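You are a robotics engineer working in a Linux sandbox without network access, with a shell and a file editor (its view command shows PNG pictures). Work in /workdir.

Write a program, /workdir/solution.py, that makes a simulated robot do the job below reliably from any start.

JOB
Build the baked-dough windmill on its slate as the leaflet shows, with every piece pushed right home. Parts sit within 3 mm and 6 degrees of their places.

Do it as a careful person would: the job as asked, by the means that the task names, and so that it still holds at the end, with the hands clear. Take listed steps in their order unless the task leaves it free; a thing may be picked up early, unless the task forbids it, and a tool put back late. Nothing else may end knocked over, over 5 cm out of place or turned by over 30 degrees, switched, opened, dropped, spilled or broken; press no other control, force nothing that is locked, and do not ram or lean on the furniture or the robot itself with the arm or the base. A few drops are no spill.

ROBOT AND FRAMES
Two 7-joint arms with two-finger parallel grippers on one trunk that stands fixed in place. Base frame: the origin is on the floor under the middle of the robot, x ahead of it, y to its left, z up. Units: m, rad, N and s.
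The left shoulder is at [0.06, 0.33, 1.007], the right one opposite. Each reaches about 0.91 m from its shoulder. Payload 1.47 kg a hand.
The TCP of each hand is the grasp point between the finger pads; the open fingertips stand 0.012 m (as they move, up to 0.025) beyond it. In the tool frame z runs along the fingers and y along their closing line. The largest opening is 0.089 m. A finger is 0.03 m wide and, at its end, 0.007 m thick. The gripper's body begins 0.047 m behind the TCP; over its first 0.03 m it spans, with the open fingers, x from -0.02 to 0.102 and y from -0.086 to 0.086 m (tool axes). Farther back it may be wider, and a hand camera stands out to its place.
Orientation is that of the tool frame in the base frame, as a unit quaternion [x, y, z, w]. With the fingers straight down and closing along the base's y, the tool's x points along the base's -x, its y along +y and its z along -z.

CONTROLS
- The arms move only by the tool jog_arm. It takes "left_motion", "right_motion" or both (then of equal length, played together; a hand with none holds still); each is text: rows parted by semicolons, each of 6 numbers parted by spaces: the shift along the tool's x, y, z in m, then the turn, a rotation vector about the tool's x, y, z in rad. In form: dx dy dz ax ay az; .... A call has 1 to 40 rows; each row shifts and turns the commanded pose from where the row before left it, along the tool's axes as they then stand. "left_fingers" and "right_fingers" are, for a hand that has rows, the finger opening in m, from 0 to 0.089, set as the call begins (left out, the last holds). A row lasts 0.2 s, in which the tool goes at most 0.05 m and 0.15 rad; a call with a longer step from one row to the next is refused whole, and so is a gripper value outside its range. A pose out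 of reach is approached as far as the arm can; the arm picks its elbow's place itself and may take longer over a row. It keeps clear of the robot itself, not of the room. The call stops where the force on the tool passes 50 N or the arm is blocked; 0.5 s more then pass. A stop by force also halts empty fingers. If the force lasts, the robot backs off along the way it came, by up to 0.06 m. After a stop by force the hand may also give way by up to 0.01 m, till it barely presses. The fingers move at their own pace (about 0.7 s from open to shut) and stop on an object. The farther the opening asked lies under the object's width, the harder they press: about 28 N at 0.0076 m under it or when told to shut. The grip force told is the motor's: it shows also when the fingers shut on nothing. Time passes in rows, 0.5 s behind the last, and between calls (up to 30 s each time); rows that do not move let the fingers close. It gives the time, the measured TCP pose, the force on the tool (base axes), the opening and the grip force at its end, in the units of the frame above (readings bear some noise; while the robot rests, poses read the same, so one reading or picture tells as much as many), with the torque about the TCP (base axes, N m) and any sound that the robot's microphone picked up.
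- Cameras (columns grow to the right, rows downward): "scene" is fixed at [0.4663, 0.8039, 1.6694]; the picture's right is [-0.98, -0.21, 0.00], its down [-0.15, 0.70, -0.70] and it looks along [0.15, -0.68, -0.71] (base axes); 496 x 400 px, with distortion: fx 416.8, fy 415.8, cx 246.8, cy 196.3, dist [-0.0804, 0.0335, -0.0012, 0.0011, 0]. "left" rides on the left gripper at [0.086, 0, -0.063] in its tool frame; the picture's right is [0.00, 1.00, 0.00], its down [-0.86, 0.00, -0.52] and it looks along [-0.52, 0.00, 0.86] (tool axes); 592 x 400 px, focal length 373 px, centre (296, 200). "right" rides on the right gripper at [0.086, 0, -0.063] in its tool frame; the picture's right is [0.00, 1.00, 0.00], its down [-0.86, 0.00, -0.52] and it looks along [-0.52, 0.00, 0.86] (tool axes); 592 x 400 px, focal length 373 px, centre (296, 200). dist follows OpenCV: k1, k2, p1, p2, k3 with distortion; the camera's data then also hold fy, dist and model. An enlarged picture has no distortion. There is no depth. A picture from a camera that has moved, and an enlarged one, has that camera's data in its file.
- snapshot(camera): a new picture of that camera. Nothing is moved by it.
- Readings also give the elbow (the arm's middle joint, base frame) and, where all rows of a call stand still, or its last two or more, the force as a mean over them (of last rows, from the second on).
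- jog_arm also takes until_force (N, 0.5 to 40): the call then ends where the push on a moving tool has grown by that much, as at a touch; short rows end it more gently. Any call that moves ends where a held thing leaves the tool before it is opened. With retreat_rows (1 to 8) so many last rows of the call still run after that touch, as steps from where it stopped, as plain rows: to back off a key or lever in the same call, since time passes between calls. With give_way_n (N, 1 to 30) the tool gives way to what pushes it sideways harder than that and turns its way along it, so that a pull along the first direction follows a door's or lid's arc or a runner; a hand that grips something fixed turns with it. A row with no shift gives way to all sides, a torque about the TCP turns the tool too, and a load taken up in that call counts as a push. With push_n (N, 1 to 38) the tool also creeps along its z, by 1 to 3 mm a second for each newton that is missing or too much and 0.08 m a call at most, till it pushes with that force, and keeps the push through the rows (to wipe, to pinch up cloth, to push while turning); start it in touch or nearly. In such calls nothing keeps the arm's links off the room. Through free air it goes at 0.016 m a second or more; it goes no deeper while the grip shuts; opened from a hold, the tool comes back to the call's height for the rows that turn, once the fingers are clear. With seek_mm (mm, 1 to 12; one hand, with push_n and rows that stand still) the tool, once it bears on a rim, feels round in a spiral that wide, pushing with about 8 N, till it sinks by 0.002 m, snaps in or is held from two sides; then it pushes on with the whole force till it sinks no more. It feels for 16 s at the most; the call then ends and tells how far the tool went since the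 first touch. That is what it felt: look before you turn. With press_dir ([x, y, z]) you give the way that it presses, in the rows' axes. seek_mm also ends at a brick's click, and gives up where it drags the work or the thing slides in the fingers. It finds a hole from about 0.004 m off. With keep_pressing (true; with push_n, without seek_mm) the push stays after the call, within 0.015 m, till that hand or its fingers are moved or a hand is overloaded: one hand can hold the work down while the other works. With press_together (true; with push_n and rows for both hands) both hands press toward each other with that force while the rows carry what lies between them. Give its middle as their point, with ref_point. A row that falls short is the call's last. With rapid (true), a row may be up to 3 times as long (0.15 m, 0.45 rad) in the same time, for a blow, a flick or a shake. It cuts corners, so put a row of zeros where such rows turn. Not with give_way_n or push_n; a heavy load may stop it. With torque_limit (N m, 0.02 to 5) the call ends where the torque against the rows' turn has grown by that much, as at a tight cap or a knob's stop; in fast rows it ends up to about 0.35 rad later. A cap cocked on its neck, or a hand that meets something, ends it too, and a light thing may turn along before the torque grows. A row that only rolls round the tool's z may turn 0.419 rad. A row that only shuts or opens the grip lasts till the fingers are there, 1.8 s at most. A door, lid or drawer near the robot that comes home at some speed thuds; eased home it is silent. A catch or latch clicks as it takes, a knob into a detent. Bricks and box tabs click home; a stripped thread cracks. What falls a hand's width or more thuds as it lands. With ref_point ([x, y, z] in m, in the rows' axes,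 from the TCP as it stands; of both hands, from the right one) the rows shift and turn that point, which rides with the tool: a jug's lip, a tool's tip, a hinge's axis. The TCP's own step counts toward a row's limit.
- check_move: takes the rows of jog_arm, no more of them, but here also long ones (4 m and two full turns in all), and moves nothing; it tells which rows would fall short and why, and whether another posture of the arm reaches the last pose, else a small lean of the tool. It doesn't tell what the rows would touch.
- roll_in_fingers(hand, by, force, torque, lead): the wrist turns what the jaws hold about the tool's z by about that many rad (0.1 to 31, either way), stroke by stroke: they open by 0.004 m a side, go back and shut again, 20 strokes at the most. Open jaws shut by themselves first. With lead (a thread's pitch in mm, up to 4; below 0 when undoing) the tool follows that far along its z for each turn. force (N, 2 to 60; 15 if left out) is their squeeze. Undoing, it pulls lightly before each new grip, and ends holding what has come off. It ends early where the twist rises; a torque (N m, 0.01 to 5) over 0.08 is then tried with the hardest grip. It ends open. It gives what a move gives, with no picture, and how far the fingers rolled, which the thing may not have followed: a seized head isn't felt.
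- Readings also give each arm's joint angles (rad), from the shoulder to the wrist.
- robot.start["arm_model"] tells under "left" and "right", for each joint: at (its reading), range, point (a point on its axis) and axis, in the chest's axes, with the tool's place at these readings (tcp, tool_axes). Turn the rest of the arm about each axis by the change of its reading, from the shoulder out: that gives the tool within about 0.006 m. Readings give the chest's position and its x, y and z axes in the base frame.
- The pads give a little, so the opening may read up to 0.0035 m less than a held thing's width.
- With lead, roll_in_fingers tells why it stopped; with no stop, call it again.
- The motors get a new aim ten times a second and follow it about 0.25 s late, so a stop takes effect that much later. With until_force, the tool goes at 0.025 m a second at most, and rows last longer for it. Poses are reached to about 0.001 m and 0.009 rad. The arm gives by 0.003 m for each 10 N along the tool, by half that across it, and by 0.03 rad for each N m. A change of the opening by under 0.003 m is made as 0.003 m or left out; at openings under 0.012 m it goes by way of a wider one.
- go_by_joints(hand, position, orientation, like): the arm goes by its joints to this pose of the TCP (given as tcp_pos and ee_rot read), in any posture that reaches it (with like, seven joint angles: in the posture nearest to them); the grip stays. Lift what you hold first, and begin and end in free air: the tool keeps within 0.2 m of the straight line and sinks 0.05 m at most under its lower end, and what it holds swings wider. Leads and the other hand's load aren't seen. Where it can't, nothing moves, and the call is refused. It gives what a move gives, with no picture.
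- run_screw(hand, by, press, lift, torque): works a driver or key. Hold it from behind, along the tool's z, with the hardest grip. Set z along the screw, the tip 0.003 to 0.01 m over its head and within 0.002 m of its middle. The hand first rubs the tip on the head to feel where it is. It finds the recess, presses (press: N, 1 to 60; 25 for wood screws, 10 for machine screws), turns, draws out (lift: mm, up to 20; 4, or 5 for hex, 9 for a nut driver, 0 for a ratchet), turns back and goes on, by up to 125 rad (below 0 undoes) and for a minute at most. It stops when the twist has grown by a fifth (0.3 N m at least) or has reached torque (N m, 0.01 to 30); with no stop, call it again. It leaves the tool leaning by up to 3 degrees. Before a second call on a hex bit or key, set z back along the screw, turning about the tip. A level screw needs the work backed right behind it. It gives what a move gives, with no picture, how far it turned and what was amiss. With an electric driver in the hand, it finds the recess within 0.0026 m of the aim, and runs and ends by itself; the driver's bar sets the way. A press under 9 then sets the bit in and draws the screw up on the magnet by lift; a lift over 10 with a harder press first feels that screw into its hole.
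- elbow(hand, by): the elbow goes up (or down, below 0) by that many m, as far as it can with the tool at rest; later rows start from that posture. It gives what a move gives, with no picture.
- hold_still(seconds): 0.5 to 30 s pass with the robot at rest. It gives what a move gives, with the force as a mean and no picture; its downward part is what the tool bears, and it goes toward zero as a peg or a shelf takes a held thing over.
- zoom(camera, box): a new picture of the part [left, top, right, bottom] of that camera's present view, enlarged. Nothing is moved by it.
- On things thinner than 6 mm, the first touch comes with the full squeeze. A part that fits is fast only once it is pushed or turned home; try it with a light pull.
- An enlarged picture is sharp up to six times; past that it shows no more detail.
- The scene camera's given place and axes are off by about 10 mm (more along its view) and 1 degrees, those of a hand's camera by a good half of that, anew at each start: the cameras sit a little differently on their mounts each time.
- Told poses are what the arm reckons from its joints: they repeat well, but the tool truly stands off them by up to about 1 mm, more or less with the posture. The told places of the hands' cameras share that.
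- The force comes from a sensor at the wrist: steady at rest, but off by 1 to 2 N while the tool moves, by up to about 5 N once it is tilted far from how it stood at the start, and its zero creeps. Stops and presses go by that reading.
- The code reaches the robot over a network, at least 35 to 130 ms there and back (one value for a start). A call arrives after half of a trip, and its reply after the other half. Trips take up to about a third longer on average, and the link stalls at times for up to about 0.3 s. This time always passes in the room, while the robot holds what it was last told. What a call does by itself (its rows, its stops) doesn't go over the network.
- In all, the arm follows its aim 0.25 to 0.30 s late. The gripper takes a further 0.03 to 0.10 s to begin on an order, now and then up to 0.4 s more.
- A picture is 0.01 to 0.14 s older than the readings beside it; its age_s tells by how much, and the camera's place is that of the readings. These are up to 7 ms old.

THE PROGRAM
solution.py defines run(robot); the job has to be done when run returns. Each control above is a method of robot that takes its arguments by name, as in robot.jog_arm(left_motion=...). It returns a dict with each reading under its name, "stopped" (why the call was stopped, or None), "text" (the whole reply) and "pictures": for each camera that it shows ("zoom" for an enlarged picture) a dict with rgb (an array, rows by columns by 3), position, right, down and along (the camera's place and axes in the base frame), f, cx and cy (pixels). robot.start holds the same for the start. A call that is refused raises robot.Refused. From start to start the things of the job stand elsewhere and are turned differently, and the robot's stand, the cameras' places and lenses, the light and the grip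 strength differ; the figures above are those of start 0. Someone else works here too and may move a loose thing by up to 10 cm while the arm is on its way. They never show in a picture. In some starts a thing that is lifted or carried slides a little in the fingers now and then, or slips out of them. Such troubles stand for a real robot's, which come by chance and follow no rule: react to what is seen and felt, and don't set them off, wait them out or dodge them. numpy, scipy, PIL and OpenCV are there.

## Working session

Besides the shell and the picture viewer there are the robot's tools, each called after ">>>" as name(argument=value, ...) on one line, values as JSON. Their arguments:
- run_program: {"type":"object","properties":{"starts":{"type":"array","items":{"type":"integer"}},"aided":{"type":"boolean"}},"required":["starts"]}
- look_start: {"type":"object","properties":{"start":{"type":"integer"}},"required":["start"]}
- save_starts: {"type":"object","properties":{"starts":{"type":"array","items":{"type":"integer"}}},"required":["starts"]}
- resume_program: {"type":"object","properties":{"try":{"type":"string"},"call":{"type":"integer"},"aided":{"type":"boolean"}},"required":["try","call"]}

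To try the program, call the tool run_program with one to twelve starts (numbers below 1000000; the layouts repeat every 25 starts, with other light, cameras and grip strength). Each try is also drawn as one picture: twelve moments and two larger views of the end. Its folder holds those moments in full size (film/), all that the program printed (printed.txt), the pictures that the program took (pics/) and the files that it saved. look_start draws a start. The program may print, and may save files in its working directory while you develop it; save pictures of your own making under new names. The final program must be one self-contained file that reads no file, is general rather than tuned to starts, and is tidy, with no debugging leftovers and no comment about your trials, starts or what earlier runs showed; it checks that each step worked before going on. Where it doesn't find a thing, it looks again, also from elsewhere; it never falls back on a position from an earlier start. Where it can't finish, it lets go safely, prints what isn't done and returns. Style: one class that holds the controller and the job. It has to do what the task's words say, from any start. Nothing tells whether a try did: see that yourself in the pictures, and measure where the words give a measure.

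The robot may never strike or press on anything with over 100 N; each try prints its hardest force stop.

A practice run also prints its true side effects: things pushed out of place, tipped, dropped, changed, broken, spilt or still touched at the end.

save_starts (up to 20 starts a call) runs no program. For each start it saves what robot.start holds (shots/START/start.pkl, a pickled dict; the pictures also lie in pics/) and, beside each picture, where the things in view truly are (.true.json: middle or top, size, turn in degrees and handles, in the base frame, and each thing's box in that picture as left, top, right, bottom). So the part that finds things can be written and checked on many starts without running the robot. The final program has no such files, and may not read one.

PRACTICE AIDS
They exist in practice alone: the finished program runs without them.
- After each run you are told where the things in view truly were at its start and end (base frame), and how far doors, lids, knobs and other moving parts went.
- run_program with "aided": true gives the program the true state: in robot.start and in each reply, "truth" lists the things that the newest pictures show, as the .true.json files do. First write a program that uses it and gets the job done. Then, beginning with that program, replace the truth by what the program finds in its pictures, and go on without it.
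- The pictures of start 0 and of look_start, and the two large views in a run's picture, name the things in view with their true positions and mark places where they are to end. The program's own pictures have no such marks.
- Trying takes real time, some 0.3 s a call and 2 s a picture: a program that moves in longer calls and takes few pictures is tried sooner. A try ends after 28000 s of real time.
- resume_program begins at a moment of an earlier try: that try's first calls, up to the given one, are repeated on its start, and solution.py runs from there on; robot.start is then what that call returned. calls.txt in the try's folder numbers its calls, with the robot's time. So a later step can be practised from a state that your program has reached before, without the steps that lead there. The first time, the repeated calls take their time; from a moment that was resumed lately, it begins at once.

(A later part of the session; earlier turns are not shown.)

```bash
cd /workdir && for s in 203 245 238; do echo == $s; awk '/==== MOUNT dark sail/{f=1} f' runs/032_start$s/log.txt | grep -E "MOUNT|SHOVE|shoved|VERIF|!!|GAUGE|PLUMB |picked|TEXT|STOP|slide_in|FAKE" | cut -c1-200; done
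```

```text
== 203
 441  1043s  ==== MOUNT dark sail real 1617
 449  1070s   picked None o 0.0308 F 6.2 [0.3s]
 458  1093s    FAKE {'stage': 1, 'n': -1}
 470  1103s     SHOVE dark sail [-0.3  1.4 36.3] slack 0
 475  1121s     shoved [0.1s]
 475  1121s    slide_in True
 481  1124s    VERIFIED dark sail  local [  0.7 -20.1 170.6]
 487  1155s    GAUGE [ 2.  -0.6]  dar 2.2,-0.9 [1.4s]
 494  1178s    PLUMB hold left 56 0.9 [0.5, 0.0, -0.87] o 0.0536 F 7.8 [-0.5, -0.3, 0.9]
 497  1184s   PLUMB False [1.7s]
 501  1198s    GAUGE [0.4 0.2]  dar 0.5,-0.2 [1.2s]
 501  1198s   PLUMB True [1.2s]
 501  1198s  ==== MOUNT light sail real 1887
 512  1234s   picked None o 0.0304 F 7.3 [0.3s]
 524  1259s    FAKE {'stage': 3, 'n': -1}
 544  1276s     SHOVE light sail [-0.5 -0.6 15.9] slack 0.2752393563945628
 549  1291s     shoved [0.1s]
 549  1291s    slide_in True
 555  1295s    VERIFIED light sail  local [ -0.4 -29.5 170.5]
 561  1320s    GAUGE [1.3 0.3]  dar 1.4,-0.3 lig 1.4,0.3 [1.4s]
 561  1320s   PLUMB True [1.4s]
 561  1320s  ==== MOUNT hub cap real 2128
 569  1350s   picked None o 0.0256 F 5.4 [0.3s]
 591  1373s    FAKE {'stage': 1, 'n': -1}
 606  1383s     SHOVE hub cap [-0.3  0.2 13.9] slack 0
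 611  1395s     shoved [0.0s]
 611  1395s    slide_in True
 617  1398s    VERIFIED hub cap  local [  0.1 -38.6 170.4]
 623  1425s    GAUGE [ 1.2 -0.1]  dar 1.8,-0.6 lig 1.8,-0.1 hub 1.8,-0.5 [1.6s]
 623  1425s   PLUMB True [1.6s]
== 245
 336   751s  ==== MOUNT dark sail real 1203
 344   774s   picked None o 0.0307 F 5.3 [0.2s]
 353   797s    FAKE {'stage': 1, 'n': -1}
 365   807s     SHOVE dark sail [-0.2  0.1 34.3] slack 0
 370   821s     shoved [0.0s]
 370   821s    slide_in True
 376   825s    VERIFIED dark sail  local [  0.  -20.3 170.7]
 382   854s    GAUGE [1.5 0.1]  dar 1.6,0.0 [1.1s]
 389   877s    PLUMB hold left 56 0.3 [-0.0, 0.0, -1.0] o 0.054 F 6.5 [-0.2, 0.4, -0.3]
 392   883s   PLUMB False [1.3s]
 396   898s    GAUGE [ 0.4 -0.2]  dar 0.5,-0.4 [0.9s]
 396   898s   PLUMB True [0.9s]
 396   898s  ==== MOUNT light sail real 1443
 406   933s   picked None o 0.0307 F 5.0 [0.2s]
 414   952s    FAKE {'stage': 3, 'n': -1}
 434   969s     SHOVE light sail [-0.1  0.2 15.8] slack 0.19113872921276012
 439   981s     shoved [0.0s]
 439   981s    slide_in True
 445   984s    VERIFIED light sail  local [  0.1 -29.5 170.7]
 452  1013s    GAUGE [ 2. -0.]  dar 2.1,-0.3 lig 2.1,-0.2 [1.7s]
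 460  1039s    PLUMB hold left 56 0.4 [-0.0, 0.0, -1.0] o 0.054 F 6.1 [0.0, 0.0, -0.1]
 463  1045s   PLUMB False [2.1s]
 467  1060s    GAUGE [-0.  -0.3]  dar 0.0,-0.4 lig 0.0,-0.2 [1.5s]
 467  1060s   PLUMB True [1.5s]
 467  1060s  ==== MOUNT hub cap real 1694
 477  1100s   picked None o 0.026 F 4.2 [1.0s]
 491  1117s    FAKE {'stage': 1, 'n': -1}
 506  1127s     SHOVE hub cap [ 0.2  0.  15.4] slack 0
 511  1140s     shoved [0.0s]
 511  1140s    slide_in True
 517  1143s    VERIFIED hub cap  local [  0.8 -40.  170. ]
 524  1171s    GAUGE [ 1.1 -0.1]  dar 1.3,-0.2 lig 1.3,0.1 hub 1.3,-0.3 [1.7s]
 532  1197s    PLUMB hold left 56 0.4 [-0.0, 0.0, -1.0] o 0.054 F 6.1 [-0.1, 0.0, -0.4]
 535  1203s   PLUMB False [2.0s]
 539  1218s    GAUGE [ 0.8 -0.3]  dar 0.9,-0.5 lig 0.9,-0.1 hub 0.9,-0.3 [1.6s]
 546  1242s    PLUMB hold left 56 0.4 [-0.0, 0.0, -1.0] o 0.054 F 6.2 [0.5, 0.5, -0.4]
 549  1247s   PLUMB False [1.9s]
 553  1263s    GAUGE [-0.4 -1. ]  dar -0.2,-1.2 lig -0.2,-0.9 hub -0.2,-1.1 [1.6s]
 553  1263s   PLUMB True [1.6s]
== 238
 394   916s  ==== MOUNT dark sail real 1439
 403   948s   picked None o 0.0307 F 4.9 [0.2s]
 414   968s    FAKE {'stage': 1, 'n': -1}
 426   978s     SHOVE dark sail [ 0.   0.3 34.7] slack 0
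 431   992s     shoved [0.0s]
 431   992s    slide_in True
 437   995s    VERIFIED dark sail  local [  0.4 -20.1 170.7]
 443  1021s    GAUGE [ 1.8 -0.2]  dar 1.8,-0.5 [1.3s]
 452  1051s    PLUMB hold right 56 0.5 [0.26, -0.0, -0.97] o 0.0541 F 5.7 [0.4, 1.0, 0.2]
 455  1056s   PLUMB False [1.6s]
 460  1075s    GAUGE [-0.2  0.6]  dar -0.1,0.3 [1.3s]
 460  1075s   PLUMB True [1.3s]
 460  1075s  ==== MOUNT light sail real 1689
 469  1109s   picked None o 0.0314 F 4.0 [0.3s]
 477  1130s    FAKE {'stage': 3, 'n': -1}
 497  1148s     SHOVE light sail [-0.2  0.3 16.6] slack 0.12345130405512884
 502  1160s     shoved [0.0s]
 502  1160s    slide_in True
 508  1163s    VERIFIED light sail  local [ -0.7 -30.1 171. ]
 515  1191s    GAUGE [1.3 0.4]  dar 1.4,0.1 lig 1.4,0.1 [1.5s]
 515  1191s   PLUMB True [1.5s]
 515  1191s  ==== MOUNT hub cap real 1901
 525  1226s   picked None o 0.0261 F 5.5 [0.4s]
 540  1250s    FAKE {'stage': 1, 'n': -1}
 555  1260s     SHOVE hub cap [ 0.1  0.3 14.6] slack 0
 560  1272s     shoved [0.1s]
 560  1272s    slide_in True
 574  1304s    !! verify the hub cap does not sit right
 574  1304s   !! insert the hub cap does not sit right
 580  1327s    GAUGE [2.9 0. ]  dar 3.0,-0.3 lig 3.0,-0.4 [1.3s]
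 588  1355s    PLUMB hold right 12 9.0 [0.5, -0.0, -0.87] o 0.0119 F 8.6 [-0.5, 0.9, -0.5]
 591  1361s   PLUMB False [1.6s]
 596  1381s    GAUGE [ 0.6 -0.4]  dar 0.7,-0.7 lig 0.7,-0.9 [1.2s]
 596  1381s   PLUMB True [1.3s]
 612  1434s   picked None o 0.0261 F 4.6 [0.3s]
 634  1460s    FAKE {'stage': 1, 'n': -1}
 645  1468s    slide_in False
 662  1482s   !! insert the hub cap does not go in
 666  1497s     STOP  [ 496.9 -162.7  780.8] F [0.0, -0.5, 0.4] M [0.04, 0.0, -0.02]
 673  1521s    GAUGE [ 3.  -0.3]  dar 3.1,-0.6 lig 3.1,-0.6 [5.1s]
 682  1552s    PLUMB hold right 12 9.0 [0.5, -0.0, -0.87] o 0.0116 F 6.3 [-0.5, 0.7, -0.3]
 685  1558s   PLUMB False [5.4s]
 690  1578s    GAUGE [ 0.5 -0.6]  dar 0.6,-0.9 lig 0.6,-1.0 [1.2s]
 690  1578s   PLUMB True [1.2s]
 705  1628s   picked None o 0.0261 F 4.7 [0.2s]
 715  1646s    FAKE {'stage': 1, 'n': -1}
 730  1656s     SHOVE hub cap [ 0.3  0.3 14.7] slack 0.11939627923790462
 735  1667s     shoved [0.0s]
 735  1667s    slide_in True
 741  1671s    VERIFIED hub cap  local [  1.1 -39.4 170. ]
 748  1699s    GAUGE [ 3.2 -0.9]  dar 3.3,-1.3 lig 3.3,-1.3 hub 3.3,-1.4 [1.2s]
 757  1728s    PLUMB hold right 12 9.0 [0.5, -0.0, -0.87] o 0.0112 F 10.3 [-0.6, 1.1, -0.5]
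 760  1734s   PLUMB False [1.4s]
 765  1753s    GAUGE [ 0.2 -0.6]  dar 0.3,-0.9 lig 0.3,-1.1 hub 0.3,-0.8 [1.1s]
 765  1753s   PLUMB True [1.1s]
```

View /workdir/runs/032_start246/film.png

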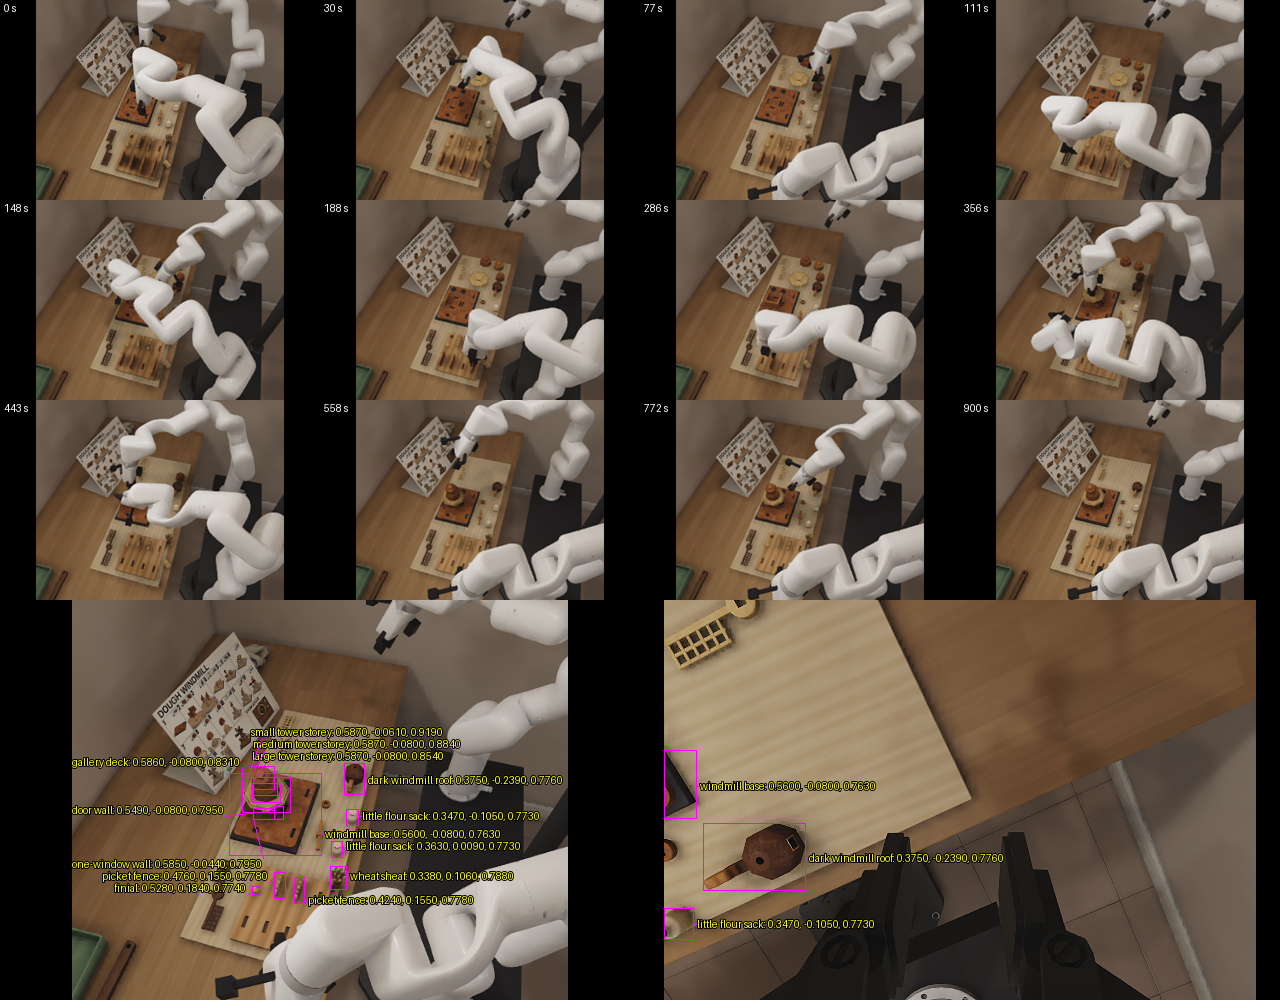

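```bash
cd /workdir && export OMP_NUM_THREADS=1; cat dev/g1.py; sed -n 330,456p src/g_main.py; sed -n 499,514p src/g_main.py
```

```text
# overlay of register results: g1.py run/sNNNN_reg.pkl ... [-2 second views only] [-r raw]
from r import *
CAP=[]
H=open('dev/hooks.py').read(); SPY=SimpleNamespace(truth=[]); LOG=print
exec(H[H.index('def vs_truth'):H.index('def wrap(')]); exec(H[H.index('def a_reg'):H.index("wrap('register'")])
_ag=sol.agreement
def ag(seen,frames): CAP.extend(zip(seen,frames)); return _ag(seen,frames)
sol.agreement=ag
def overlay(v,scale=1.6,raw=False):
    im=cv2.resize((255*(v.rgb/255.)**.75).astype(np.uint8),None,fx=scale,fy=scale,interpolation=cv2.INTER_CUBIC)
    for k,(s,f) in enumerate([c for c in CAP if c[0].view is v and len(c[0].points) and not raw]):
        uv,n=projected(v,apply(f,s.points),s.along@f[:3,:3].T); off,cl=nearest_edges(v,uv,n,1.5); good=cl*np.exp(-(off/1.3)**2)>.3
        for u,g in zip(uv,good): cv2.circle(im,tuple(np.round(((u+.5)*scale-.5)*16).astype(int)),14,(0,255,255) if g else (255,0,255),-1,cv2.LINE_AA,4)
    return im
if __name__=='__main__':
    ims=[]
    for p in [a for a in sys.argv[1:] if a[0]!='-']:
        w,V,s=world(p); th=[w.all[i] for i in s['i']]; CAP.clear()
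        about,lee,*more=s['args'] if 'args' in s else (w.middle(th[-1]),[IN_HAND if th[-1].hand else LOOSE])
        if 'args' not in s: th=th[-1:]
        SPY.truth=s['truth']; more=more or [8]; a_reg(w,w.register(V,about,th,lee,*more),0,0,V,about,th,lee,*more)
        ims+=[overlay(v,raw='-r' in sys.argv) for v in V['-2' in sys.argv:]]
    sheet(ims,2)
    def survey(self):
        """Finds everything."""
        views = self.first_views()
        self.board.form, self.board.frame = find_board(views, self.base.frame[:2, 3], TABLE + 0.012)
        self.arms['right'].rightmost = apply(self.board.frame, self.board.form.corners)[:, 1].min() - ELBOW_ROOM
        self.find_rack(views)
        self.find_pieces(views)
        for thing in self.pieces:
            with suppress(RuntimeError):
                self.make_sure_of(thing)
        self.tell_apart(*self.pieces[:2])

    def find_rack(self, views):
        kind, spots = self.rack.kind, self.spots(grain(self.rack.form))
        self.rack.frame = None
        spots = spots[np.all([np.isclose(self.ground(spots + 0.08 * way), on_board(spots)) for way in SPHERE[240:260, :2]], axis=0)]
        frames = lying(kind.form, headings(kind, np.eye(4)), spots, on_board)
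        self.rack.frame = levelled(search(views, kind, frames, FLAT, self.screens() + [(self.base.form, self.base.frame, MM)])[0][1], TABLE + 0.026)

    def find_pieces(self, views):
        for thing in sorted(self.pieces, key=lambda t: PLAINEST_FIRST.index(t.name)):
            usual = {'doorstep': thing.kind.stances, 'axle': [upright(X)]}.get(thing.name, [np.eye(4)])
            spots = self.spots(grain(thing.form))
            self.hunt(thing, views, usual, spots[self.ground(spots) < self.base.frame[2, 3]])

    def spots(self, step, around=None, within=np.inf):
        """A grid over the board and the table beside it."""
        corners = apply(self.board.frame, self.board.form.corners)[:, :2]
        spots = spots_within(corners.min(axis=0) - [0.05, 0.1], corners.max(axis=0) + [0.03, 0.1], step).reshape(-1, 2)
        return spots if around is None else spots[length(spots - around[:2]) < within]

    def hunt(self, thing, views, stances, spots):
        """Finds a piece that lies in one of some stances, or stands in the rack, at one of some spots."""
        kind, others = thing.kind, self.screens(thing)
        spots = likely_spots(views, kind.form, spots, self.ground, others)
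        racked = np.isclose(self.ground(spots), self.rack.frame[2, 3])
        turns, fits = np.vstack([headings(kind, stance) for stance in stances]), []
        loose = spots if thing.frame is not None else spots[~racked]
        if len(loose):
            fits += search(views, kind, lying(kind.form, turns, loose, self.ground), FREE if len(stances) > 1 else FLAT, others)
        if kind.sunk is not None and racked.any():
            frames = lying(kind.form, headings(kind, np.eye(4)), spots[racked], self.ground)
            frames[:, 2, 3] = self.rack.frame[2, 3] - kind.sunk * MM
            fits += search(views, kind, frames, FLAT, others)
        thing.mark, thing.frame = max(fits, key=lambda fit: fit[0], default=(0, pose([*spots[0], TABLE])))
        return thing.mark > FOUND

    def hand_for(self, place):
        return 'left' if place[1] > 0 else 'right'

    def study(self, thing, field):
        """Pictures of the place of a piece from three sides."""
        place = self.middle(thing)
        hand, views = self.hand_for(place), []
        self.park(OTHER[hand])
        for heading, slant in ((70, 45), (0, 0), (-70, 45)):
            if self.aim(hand, [place], 0.28, slanting(heading, slant), but=[thing]):
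                views.append(self.look(hand, place, field))
        return views

    def tell_apart(self, one, other):
        """Looks two pieces of the same outline in the face, and swaps them if they were taken for each other."""
        margin = 0
        for thing, rival in ((one, other), (other, one)):
            hand, costs = self.hand_for(self.middle(thing)), 4 * np.abs(np.abs(SPHERE @ thing.frame[:3, 1]) - 0.7) + 4 * (SPHERE[:, 2] + 0.7) ** 2
            if self.aim(hand, apply(thing.frame, box(40, 8, (10, 40)) * MM), 0.28, costs, but=[thing]):
                views = [self.look(hand, self.middle(thing), 0.15)]
                own, swapped = (refine(views, t.form, thing.frame, NEARLY, (4, 2), self.screens(thing))[1] for t in (thing, rival))
                margin += own - swapped
        if margin < 0:
            one.frame, other.frame = other.frame, one.frame

    def seek(self, thing):
        """Finds a piece anew: where it was, then near there, then anywhere but where a close look has not shown it."""
        kind, last, empty = thing.kind, thing.frame, [(0, 0)]
        for within in (0, 0.14, np.inf, np.inf):
            if within:
                views = self.study(thing, 0.32) if within < 1 else self.scan('left') + self.scan('right')
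                if within > 1:
                    self.find_rack(views)
                spots = self.spots(grain(kind.form), self.middle(thing), within)
                self.hunt(thing, views, kind.stances, spots[KDTree(empty).query(spots)[0] > 0.015])
            views, place, others = self.study(thing, 0.2), self.middle(thing), self.screens(thing)
            if views:
                frame, mark, _ = refine(views, kind.form, thing.frame, NEARLY, (5, 3, 2, 1.5), others)
                fits = [(mark * colouring(views, kind.form, frame, others) + 0.08, frame)]
                for stances, bonus in (([np.eye(4)], 0.06), (kind.stances, 0.03), (list(map(upright, directions(60))), 0)):
                    self.hunt(thing, views, stances, self.spots(grain(kind.form) * 0.7, place, 0.025))
                    fits.append((thing.mark + bonus, thing.frame))
                mark, frame = max(fits, key=lambda fit: fit[0])
                tipped = nudged(frame[None], apply(frame, kind.form.middle)[None], RANDOM.normal(size=(8000, 6)) * ASTRIDE)
                thing.mark, thing.frame = max((mark, frame), search(views, kind, tipped, FREE, others)[0], key=lambda fit: fit[0])
                thing.studied = thing.mark > FOUND
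                if thing.studied:
                    return
                empty.append(place[:2])
            thing.frame = last
        raise RuntimeError(f'the {thing.name} is not to be seen')

    def make_sure_of(self, thing):
        if thing.mark < SURE and not thing.studied:
            self.seek(thing)

    def settled(self, thing):
        """The pose of a piece; where it nearly rests flat or stands in a hole, made so."""
        kind, frame = thing.kind, thing.frame
        ups = (np.array([np.eye(4), *kind.stances])[:, None] @ kind.alike)[..., 2, :3].reshape(-1, 3) @ frame[:3, :3].T
        up = ups[ups[:, 2].argmax()]
        frame = nudged(frame, self.middle(thing), np.append(np.zeros(3), turn_of(upright(up))))
        feet = apply(frame, kind.form.feet)
        lifts = [(self.ground(feet[:, :2]) - feet[:, 2]).max()]
        if kind.sunk is not None and frame[2, 2] > 0.999:
            lifts.append(self.ground(frame[:2, 3]) - kind.sunk * MM - frame[2, 3])
        lift = min(lifts, key=abs)
        return shifted(frame, Z * lift) if up[2] > np.cos(6 * DEG) and abs(lift) < 4 * MM else thing.frame

    def spot(self, thing, views):
        """Checks in new pictures that a piece is where it was, and takes its place from them."""
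        frame, mark, count = refine(views, thing.form, self.settled(thing), NEARLY, (7, 5, 3, 2), self.screens(thing))
        if count > 30 and mark < (FOUND / 2 if thing.studied else SURE):
            self.lose(thing, 'does not show where it was')
        if mark > FOUND:
            thing.frame = frame

    def lose(self, thing, trouble):
        thing.mark, thing.studied = 0, False
        raise RuntimeError(f'the {thing.name} {trouble}')
            for view, eye in zip(views, cameras(numbers)):
                back = camera(view) @ inv(eye)
                screens = [(form, frame if form is view.screens[0][0] else back @ frame, margin) for form, frame, margin in view.screens + rest]
                bodies = [(t.form, back @ frame, -0.7 * MM if t is self.base else 0.5 * MM) for t, frame in posed]
                sights = [sighting(view, form, frame, screens + bodies[:i] + bodies[i + 1:]) for i, (form, frame, _) in enumerate(bodies)]
                joined = [i for i, (t, _) in enumerate(posed) if i < len(mill) or (together and not t.hand)]
                seen[0].append(merged(view, [(sights[i], posed[i][0].frame) for i in joined]))
                for i in range(len(mill), len(posed)):
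                    seen[1 + i - len(mill)].append(merged(view, []) if i in joined else sights[i])
            numbers = adjust(sum(seen, []), placing, spread / (4 if last else 1), reaches, numbers, expected)
        shown = np.array(placing(numbers)).reshape(-1, len(views), 4, 4)
        moved, *frames = placed(numbers, False)
        righted = [SimpleNamespace(**dict(vars(view), told=eye @ inv(camera(view)) @ view.told)) for view, eye in zip(views, cameras(numbers))]
        return SimpleNamespace(moved=moved, frames=frames, marks=[agreement(*pair)[0] for pair in zip(seen, shown)],
                               views=righted, numbers=numbers, start=things[0].frame)
```

```bash
cd /workdir && for d in runs/029_* runs/03[012]_*; do awk -v d=$d '/==== MOUNT/{m=$5" "$6} /watch \[.(left|right).\]/{print d, m}' $d/log.txt; done; echo; grep -h "watch \[" runs/029_*/log.txt runs/03[012]_*/log.txt | wc -l; ls runs/032_start246/*.pkl | sed -n 30,60p | xargs -n1 basename | tr '\n' ' '
```

```text
runs/029_start208 door wall
runs/029_start208 picket fence
runs/031_start245 door wall
runs/031_start246 picket fence
runs/031_start246 medium storey
runs/031_start247 picket fence
runs/032_start246 small storey

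666
s0151_route.pkl s0154_spot.pkl s0163_reg.pkl s0166_reg.pkl s0174_mount.pkl s0174_reg.pkl s0174_route.pkl s0177_spot.pkl s0186_reg.pkl s0189_reg.pkl s0197_mount.pkl s0197_reg.pkl s0197_route.pkl s0200_spot.pkl s0207_reg.pkl s0209_reg.pkl s0215_reg.pkl s0221_reg.pkl s0228_hunt.pkl s0228_route.pkl s0230_spot.pkl s0240_hunt.pkl s0240_route.pkl s0247_hunt.pkl s0254_hunt.pkl s0261_hunt.pkl s0261_route.pkl s0263_spot.pkl s0270_hunt.pkl s0270_route.pkl s0272_spot.pkl 
```

```bash
cd /workdir && export OMP_NUM_THREADS=1; python dev/g1.py runs/032_start246/s0207_reg.pkl runs/032_start246/s0209_reg.pkl runs/032_start246/s0215_reg.pkl | cut -c1-220; awk '/==== MOUNT gallery/{f=1} /==== MOUNT small/{f=0} f' runs/032_start246/log.txt | cut -c1-220
```

```text
reg1/8 mill 0.83 [-0.5 -0.9  0.6][ 0.3 -0.  -0. ] | small storey 0.57 [-0.8 -0.1  0.6][0.1 0.7 0.3]  | medium storey 0.45 [0.  0.8 0.1][ 0.2  0.  -0. ] 
reg1/t mill 0.79 [-0.2  0.1  0.3][-0.1 -0.1 -0. ] | small storey 0.56 [-0.7 -0.1  0.6][0.1 0.7 0.3]  | medium storey 0.65 [ 0.1  5.6 -0.3][-0.2  0.1 -0.1] 
reg2/8 mill 0.69 [-0.6  0.3  0.6][ 0.  -0.1 -0. ] | small storey 0.31 [1.5 0.9 3.5][-1.7  0.   2.1] 
 131   323s  ==== MOUNT gallery deck real 505
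 131   323s   route gallery deck right final 0.53 w 36 z src [0.0, -0.0, -1.0] dst [-0.0, 0.0, -1.0] [0.1s]
 134   338s     spot gallery deck 0.74 moved [0.3 0.4]  [0.0s]
 136   343s     free  [ 496.7 -299.9  792.6] F [0.2, -0.2, 0.0] M [0.04, 0.02, 0.0]
 139   347s   picked None o 0.0346 F 6.7 [0.3s]
 141   356s    watch ['right', 'left'] [-0.2 -1.  -0.1] [0.5s]
 143   356s     reg2/8 mill 0.67 [-0.1 -0.1 -0. ][-0.   0.1  0.1] | gallery deck 0.63 [-0.1  0.   0.5][-0.1  0.1  0.1] 
 143   356s     reg2/28 mill 0.67 [-0.1 -0.2 -0. ][-0.   0.1  0.1] | gallery deck 0.64 [-0.1  0.   0.5][-0.1  0.   0.1] 
 143   356s    short [-0.1  0.1 26.2] [ 0.1 -0.2  0. ] [6.7 6.4] home [583.8 -81.3 826.5] [0.6s]
 145   361s    free  [583.3 -80.1 858.2] F [-0.4, -0.6, 3.0] M [-0.13, 0.01, -0.06]
 145   361s    let go gallery deck [-0.4, -0.6, 3.0] None [584.9 -81.1 831.1]
 151   366s     reg4/8 mill 0.70 [-0.2 -0.   0.5][ 0.  -0.1  0.1] | gallery deck 0.74 [ 1.3 -0.2  0.3][-0.1  0.2 -0.5] 
 151   366s     reg4/28 mill 0.70 [-0.2 -0.   0.5][ 0.  -0.2  0.1] | gallery deck 0.74 [ 1.3 -0.2  0.3][-0.1  0.2 -0.5] 
 151   366s    VERIFIED gallery deck  local [ 0.2 26.3 56.5]
 151   366s  ==== MOUNT large storey real 578
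 151   366s   route large storey right final 0.54 w 30 z src [0.0, -0.0, -1.0] dst [-0.0, 0.0, -1.0] [0.2s]
 154   378s     spot large storey 0.59 moved [0.8 0.2]  [0.0s]
 156   383s     free  [ 495.8 -460.9  807.1] F [0.2, -0.2, -0.3] M [0.04, 0.03, 0.0]
 159   387s   picked None o 0.0288 F 7.6 [0.2s]
 161   399s    watch ['right', 'left'] [ 0.3 -0.8 -0.5] [0.6s]
 163   399s     reg2/8 mill 0.76 [-0.2  0.1  0.6][-0.  -0.2  0.1] | large storey 0.63 [ 0.9  0.  -0.5][-0.  -0.2  0. ]  | gallery deck 0.73 [ 0.1 -0.3  0.1][ 0.   0.  -0.5] 
 163   399s     reg2/28 mill 0.76 [-0.2  0.1  0.6][-0.  -0.2  0.1] | large storey 0.63 [ 0.9 -0.  -0.5][-0.  -0.2  0. ]  | gallery deck 0.73 [ 0.2 -0.3  0.1][ 0.   0.  -0.5] 
 163   399s    short [ 0.3  1.4 27.3] [-0.6 -0.2 -0.3] [7.6 6.3 7.3] home [584.2 -81.5 833.2] [0.7s]
 166   401s     reg2/t mill 0.74 [-0.3 -0.1  0.9][-0.  -0.3  0.1] | large storey 0.60 [ 1.   0.1 -0.8][ 0.  -0.1  0.1]  | gallery deck 0.72 [ 0.2 -0.1  0.1][ 0.   0.  -0.5] 
 166   401s    short [-0.1 -0.3 17.2] [0.1 0.1 0.1] [7.4 6.  7.2] home [584.1 -81.4 833.1] [0.2s]
 168   405s    STOP  [585.8 -79.5 897.4] F [-0.2, -0.1, 0.7] M [-0.02, 0.1, -0.02]
 168   405s    let go large storey [-0.2, -0.1, 0.7] by force [584.1 -80.8 862. ]
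 174   408s     reg4/8 mill 0.76 [-0.4  0.1  0.4][-0.  -0.2  0.1] | large storey 0.65 [0.3 0.2 0. ][-0.4  0.2  0.1] 
 174   408s     reg4/28 mill 0.76 [-0.4  0.1  0.4][-0.  -0.2  0.1] | large storey 0.65 [0.3 0.2 0. ][-0.4  0.2  0. ] 
 174   408s    VERIFIED large storey  local [ 0.  26.6 79.5]
 174   408s  ==== MOUNT medium storey real 646
 174   408s   route medium storey right final 1.0 w 25 z src [-0.01, -0.0, -1.0] dst [-0.0, 0.0, -1.0] [0.2s]
 177   421s     spot medium storey 0.59 moved [0.5 0.7]  [0.0s]
 179   426s     free  [ 404.6 -444.9  806.7] F [0.1, -0.3, 0.1] M [0.05, 0.01, 0.01]
 182   430s   picked None o 0.0241 F 7.7 [0.2s]
 184   441s    watch ['right', 'left'] [ 0.3 -0.8 -0.5] [0.5s]
 186   441s     reg2/8 mill 0.81 [-0.3  0.1  0.3][-0.  -0.1  0.1] | medium storey 0.64 [-0.1 -0.3  0.4][ 0.  -0.5  0.3]  | large storey 0.58 [-0.  -0.  -0.2][-0.3  0.1  0.1] 
 186   441s     reg2/28 mill 0.81 [-0.3  0.1  0.3][-0.  -0.1  0.1] | medium storey 0.64 [-0.1 -0.3  0.4][ 0.  -0.5  0.3]  | large storey 0.58 [-0.  -0.  -0.2][-0.3  0.1  0.2] 
 186   441s    short [ 1.   0.5 28.9] [-0.8 -0.  -0.5] [8.1 6.4 5.8] home [585.4 -81.4 863.6] [0.7s]
 189   443s     reg2/t mill 0.80 [-0.2 -0.1  0.3][-0.  -0.1  0.1] | medium storey 0.63 [-0.1 -0.3  0.3][ 0.1 -0.6  0.3]  | large storey 0.53 [-0.  -0.  -0.2][-0.3  0.1  0.2] 
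 189   443s    short [ 0.1 -0.4 17.6] [ 0.1  0.2 -0. ] [8.  6.3 5.3] home [585.6 -81.5 863.4] [0.2s]
 191   446s    STOP  [585.8 -80.1 927.3] F [0.4, -0.2, 0.3] M [0.05, 0.05, 0.0]
 191   446s    let go medium storey [0.4, -0.2, 0.3] by force [585.4 -81.5 892.7]
 197   450s     reg4/8 mill 0.80 [-0.1  0.1  0.3][-0.1 -0.1  0.1] | medium storey 0.59 [ 0.1 -0.2  0.4][ 0.5 -0.   0.1] 
 197   450s     reg4/28 mill 0.80 [-0.1  0.1  0.3][-0.1 -0.1  0.1] | medium storey 0.59 [ 0.1 -0.2  0.4][ 0.5 -0.   0.1] 
 197   450s    VERIFIED medium storey  local [  0.2  26.6 109.5]
```

View /workdir/dev/v.png

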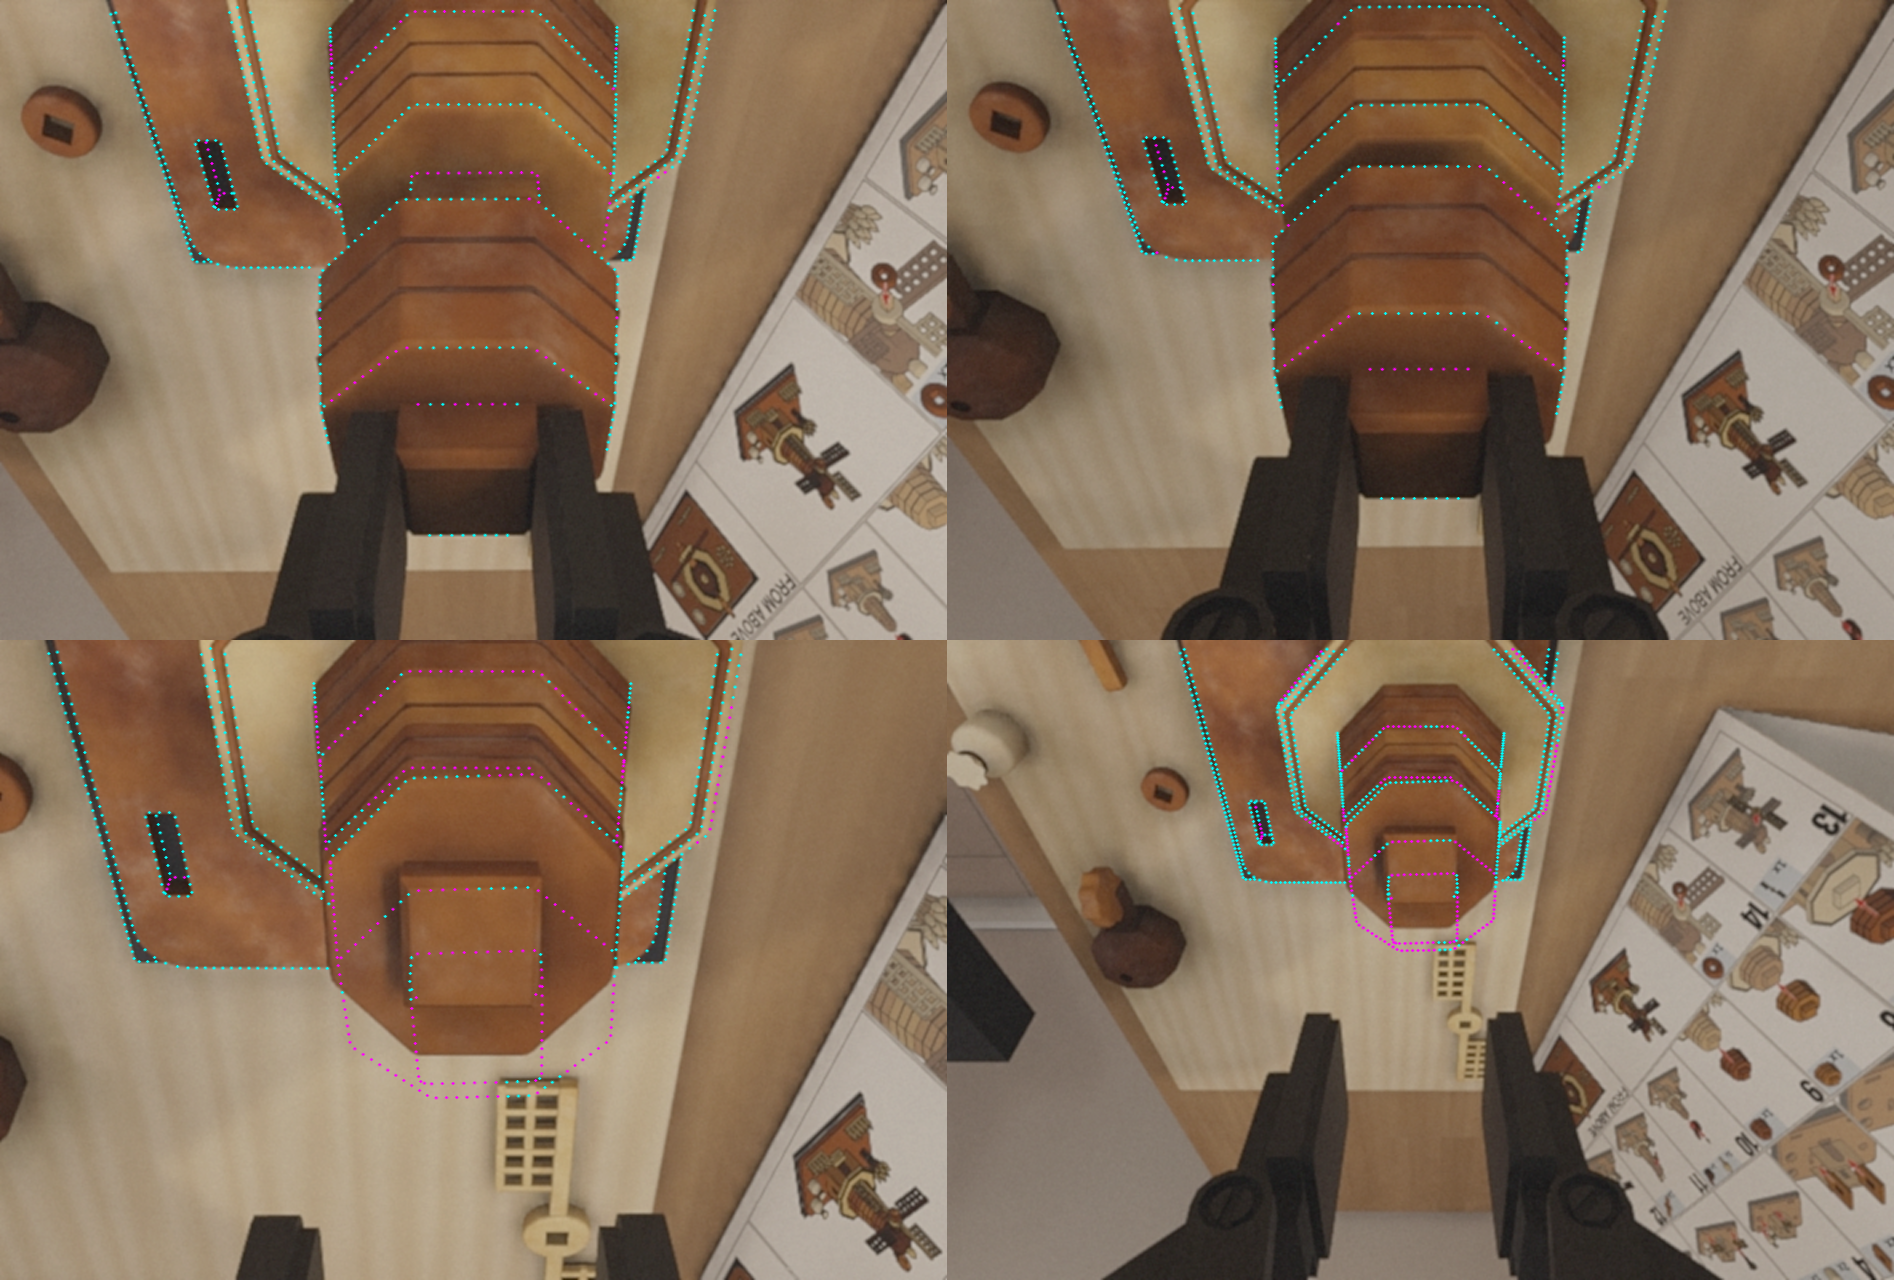

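```bash
cd /workdir && export OMP_NUM_THREADS=1; cat > dev/z5.py <<'E'
import re,glob,numpy as np
R={}
num=lambda s:np.array([float(x) for x in re.findall(r'-?\d+\.?\d*',s)])
for d in sorted(glob.glob('runs/029_*')+glob.glob('runs/03[012]_*')):
    for l in open(d+'/log.txt'):
        if ' reg' not in l: continue
        P=l.split(' | ')
        if len(P)!=3: continue
        m=re.match(r'(.*?) (\d\.\d\d) (\[.*?\])(\[.*?\])',P[2]); h=re.match(r'(.*?) (\d\.\d\d)',P[1])
        eng=len(l[12:])-len(l[12:].lstrip())
        R.setdefault((m.group(1),eng>5),[]).append((round(float(np.hypot(*num(m.group(3))[:2])),1),float(m.group(2)),d[5:],l.split()[0],l.split()[2]))
for k,v in sorted(R.items()):
    v.sort(reverse=True); print(k,len(v),np.percentile([x[0] for x in v],[50,95,99]).round(1),v[:7])
E
python dev/z5.py; grep -n "def storey" -A8 src/c_parts.py; grep -n "def ring" -A5 src/*.py; grep -n "^def search" -A32 src/e_hunt.py; grep -n "^def colouring" -A16 src/*.py
```

```text
('axle', False) 1184 [0.5 2.3 6.6] [(9.8, 0.12, '031_start246', '891', 'reg2/28'), (9.4, 0.63, '029_start212', '724', 'reg2/t'), (9.3, 0.73, '029_start212', '721', 'reg2/28'), (9.0, 0.27, '029_start212', '686', 'reg2/t'), (8.9, 0.65, '029_start212', '678', 'reg2/t'), (8.9, 0.39, '029_start212', '686', 'reg2/28'), (8.7, 0.59, '029_start212', '674', 'reg2/t')]
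('gallery deck', False) 82 [0.4 0.5 1.1] [(3.4, 0.74, '030_start236', '322', 'reg2/28'), (0.6, 0.7, '032_start203', '245', 'reg2/8'), (0.6, 0.7, '032_start203', '245', 'reg2/28'), (0.5, 0.73, '032_start245', '173', 'reg2/8'), (0.5, 0.73, '032_start245', '173', 'reg2/28'), (0.5, 0.73, '029_start217', '513', 'reg2/8'), (0.5, 0.73, '029_start217', '513', 'reg2/28')]
('large storey', False) 91 [0.1 1.2 1.8] [(1.8, 0.37, '029_start203', '357', 'reg2/28'), (1.8, 0.33, '031_start245', '391', 'reg2/28'), (1.3, 0.61, '029_start200', '495', 'reg2/8'), (1.3, 0.47, '031_start249', '357', 'reg2/28'), (1.3, 0.43, '031_start242', '426', 'reg2/28'), (1.2, 0.57, '029_start217', '533', 'reg2/28'), (1.1, 0.54, '029_start217', '536', 'reg2/t')]
('medium storey', False) 95 [0.5 4.8 5.6] [(6.2, 0.28, '030_start234', '401', 'reg2/28'), (5.6, 0.65, '032_start246', '209', 'reg1/t'), (5.4, 0.31, '029_start210', '464', 'reg2/28'), (5.1, 0.56, '032_start246', '207', 'reg1/28'), (4.8, 0.37, '030_start231', '348', 'reg2/28'), (4.8, 0.31, '029_start217', '556', 'reg2/28'), (4.4, 0.43, '031_start245', '431', 'reg2/28')]
('roof', False) 422 [0.5 1.2 1.8] [(2.3, 0.63, '030_start239', '549', 'reg2/8'), (2.3, 0.63, '030_start239', '549', 'reg2/28'), (2.0, 0.48, '029_start210', '568', 'reg2/t'), (1.9, 0.57, '029_start207', '531', 'reg2/t'), (1.8, 0.6, '029_start207', '521', 'reg2/t'), (1.8, 0.47, '029_start210', '568', 'reg2/8'), (1.7, 0.66, '032_start238', '366', 'reg2/t')]
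('small storey', False) 85 [0.5 1.8 3.6] [(8.1, 0.62, '029_start200', '541', 'reg2/28'), (2.7, 0.71, '030_start243', '459', 'reg2/28'), (2.0, 0.69, '030_start239', '436', 'reg2/8'), (2.0, 0.69, '030_start239', '436', 'reg2/28'), (1.8, 0.65, '030_start234', '421', 'reg2/28'), (1.7, 0.55, '031_start226', '373', 'reg2/28'), (1.7, 0.39, '031_start247', '411', 'reg2/28')]
48:def storey(foot, socket, wide, colour):
49-    return shape([turned([(foot / 2 - 0.2, 0.2), (foot / 2 - 4.1, 29.8)], colour, 8), peg(wide, 29.8, colour)],
50-                 [block(socket + 1.2, socket + 1.2, (0.2, 12))])
51-
52-
53-def roof():
54-    dome = turned([(28, 0), (28, 29.8), (20, 41), (10, 48)], 'dark', 8)
55-    fan = slab(ring(18, 0, 16, (62, 30))[:, :2], 0, (-6, 6), 'brown', ragged=True)
56-    return shape([dome, block(14, (28, 59.6), (9.2, 23), 'dark'), fan],
--
112:    def storey_grips(foot, wide):
113-        sides = (1, 0.36 * foot, foot - 1, (1, 12))
114-        return grip(1, wide - 2, wide, (30, 38.5)) + grip(*sides, 1.5) + grip(*sides, LAST_RESORT, [45])
115-
116-    return {
117-        'base': piece(base, 1, []),
118-        'rack': piece(shape([block(208, 199, (-14, 0), 'wood')], spacing=4), 2, []),
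119-        'two-window wall': piece(wall(80, [window(-18), window(18)]), 2, wide_wall, sunk=0),
120-        'door wall': piece(wall(80, [door]), 2, wide_wall, sunk=0),
src/a_geom.py:118:def ring(radius, z, sides, centre=(0, 0)):
src/a_geom.py-119-    """A circle, or a square or octagon that measures radius from its middle to its sides."""
src/a_geom.py-120-    angles = (np.arange(sides) + 0.5) * 2 * np.pi / sides
src/a_geom.py-121-    reach = radius / np.cos(np.pi / sides) if sides <= 8 else radius
src/a_geom.py-122-    return np.column_stack([centre[0] + reach * np.cos(angles), centre[1] + reach * np.sin(angles), np.full(sides, z)])
src/a_geom.py-123-
125:def search(views, kind, frames, spread, others):
126-    """The poses, best first with their marks, that grow out of many guesses when they are laid on the pictures."""
127-    form, step, spread = kind.form, grain(kind.form), np.asarray(spread)
128-    shadows = [shadow_of(view, others) for view in views]
129-    for share, count in ((1, 40), (0.5, 16), (0.25, 5)):
130-        marks = sum(likeness(view, shadow, form, frames, share * step) for view, shadow in zip(views, shadows))
131-        order = np.argsort(-marks)[:3000]
132-        order = order[unlike(kind, frames[order], count, step * 1.2)]
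133-        best = np.float64(frames[order])
134-        jitter = RANDOM.normal(size=(len(best), 50, 6)) * np.minimum(spread, 0.5 * share * step / np.array([1, 1, 1, *[form.radius] * 3]))
135-        frames = np.vstack([best, *nudged(best[:, None], apply(best, form.middle[None]), jitter)])
136-    fits = []
137-    for frame in best[marks[order] >= marks[order[0]] - 0.4 * abs(marks[order[0]])]:
138-        middles = np.array([apply(inv(camera(view)) @ frame, form.middle) for view in views])
139-        nearest = [views[i] for i in np.argsort(middles[:, 2]) if in_picture(views[i], pixels(views[i], middles[i]), -10)][:5]
140-        reach = np.clip(0.3 * step * views[0].focal / middles[:, 2].mean(), 2.5, 8)
141-        frame, mark, _ = refine(nearest, form, pose(frame[:3, 3], turn_of(frame)), np.minimum(spread, [3 * MM] * 3 + [0.15] * 3),
142-                                (reach, 0.7 * reach, 2, 1.5), others)
143-        fits.append((colouring(nearest, form, frame, others) * mark, frame))
144-    return sorted(fits, key=lambda fit: -fit[0])
145-
146-
147-def colours_seen(view, form, frame, others):
148-    """The picture's colours on the skin of a shape, and the colours that it has there."""
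149-    points = apply(frame, form.skin)
150-    seen = (unit(camera(view)[:3, 3] - points) * (form.normals @ frame[:3, :3].T)).sum(axis=1) > 0.3
151-    seen[seen] = unhidden(view, points[seen], [*view.screens, *others, (form, frame, -0.05 * MM)])
152-    spots = pixels(view, apply(inv(camera(view)), points[seen]))
153-    return sampled(view.image, spots) if len(spots) else np.zeros((0, 3)), form.colours[seen]
154-
155-
156-def colouring(views, form, frame, others):
157-    """How well the colours fit (0 to 1)."""
src/e_hunt.py:156:def colouring(views, form, frame, others):
src/e_hunt.py-157-    """How well the colours fit (0 to 1)."""
src/e_hunt.py-158-    marks = [[0]]
src/e_hunt.py-159-    for view in views:
src/e_hunt.py-160-        rgb, colours = colours_seen(view, form, frame, others)
src/e_hunt.py-161-        marks += [colour_match(tint(rgb[colours == c], view.lenses[view.hand].dough), c) for c in set(colours)]
src/e_hunt.py-162-    return min(1, np.concatenate(marks).mean() / 0.6)
src/e_hunt.py-163-
src/e_hunt.py-164-
src/e_hunt.py-165-def headings(kind, stance):
src/e_hunt.py-166-    """A stance turned every way about the vertical, as finely as the search needs."""
src/e_hunt.py-167-    folds = max(1, np.sum(kind.alike[:, :3, :3] @ stance[2, :3] @ stance[2, :3] > 0.999))
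src/e_hunt.py-168-    count = int(np.ceil(2 * np.pi / folds * length(apply(stance, kind.form.corners - kind.form.middle)[:, :2]).max() / (1.3 * grain(kind.form))))
src/e_hunt.py-169-    return spin(Z, np.arange(count) * 360 / folds / count) @ stance
src/e_hunt.py-170-
src/e_hunt.py-171-
src/e_hunt.py-172-def likely_spots(views, form, spots, ground, others):
```

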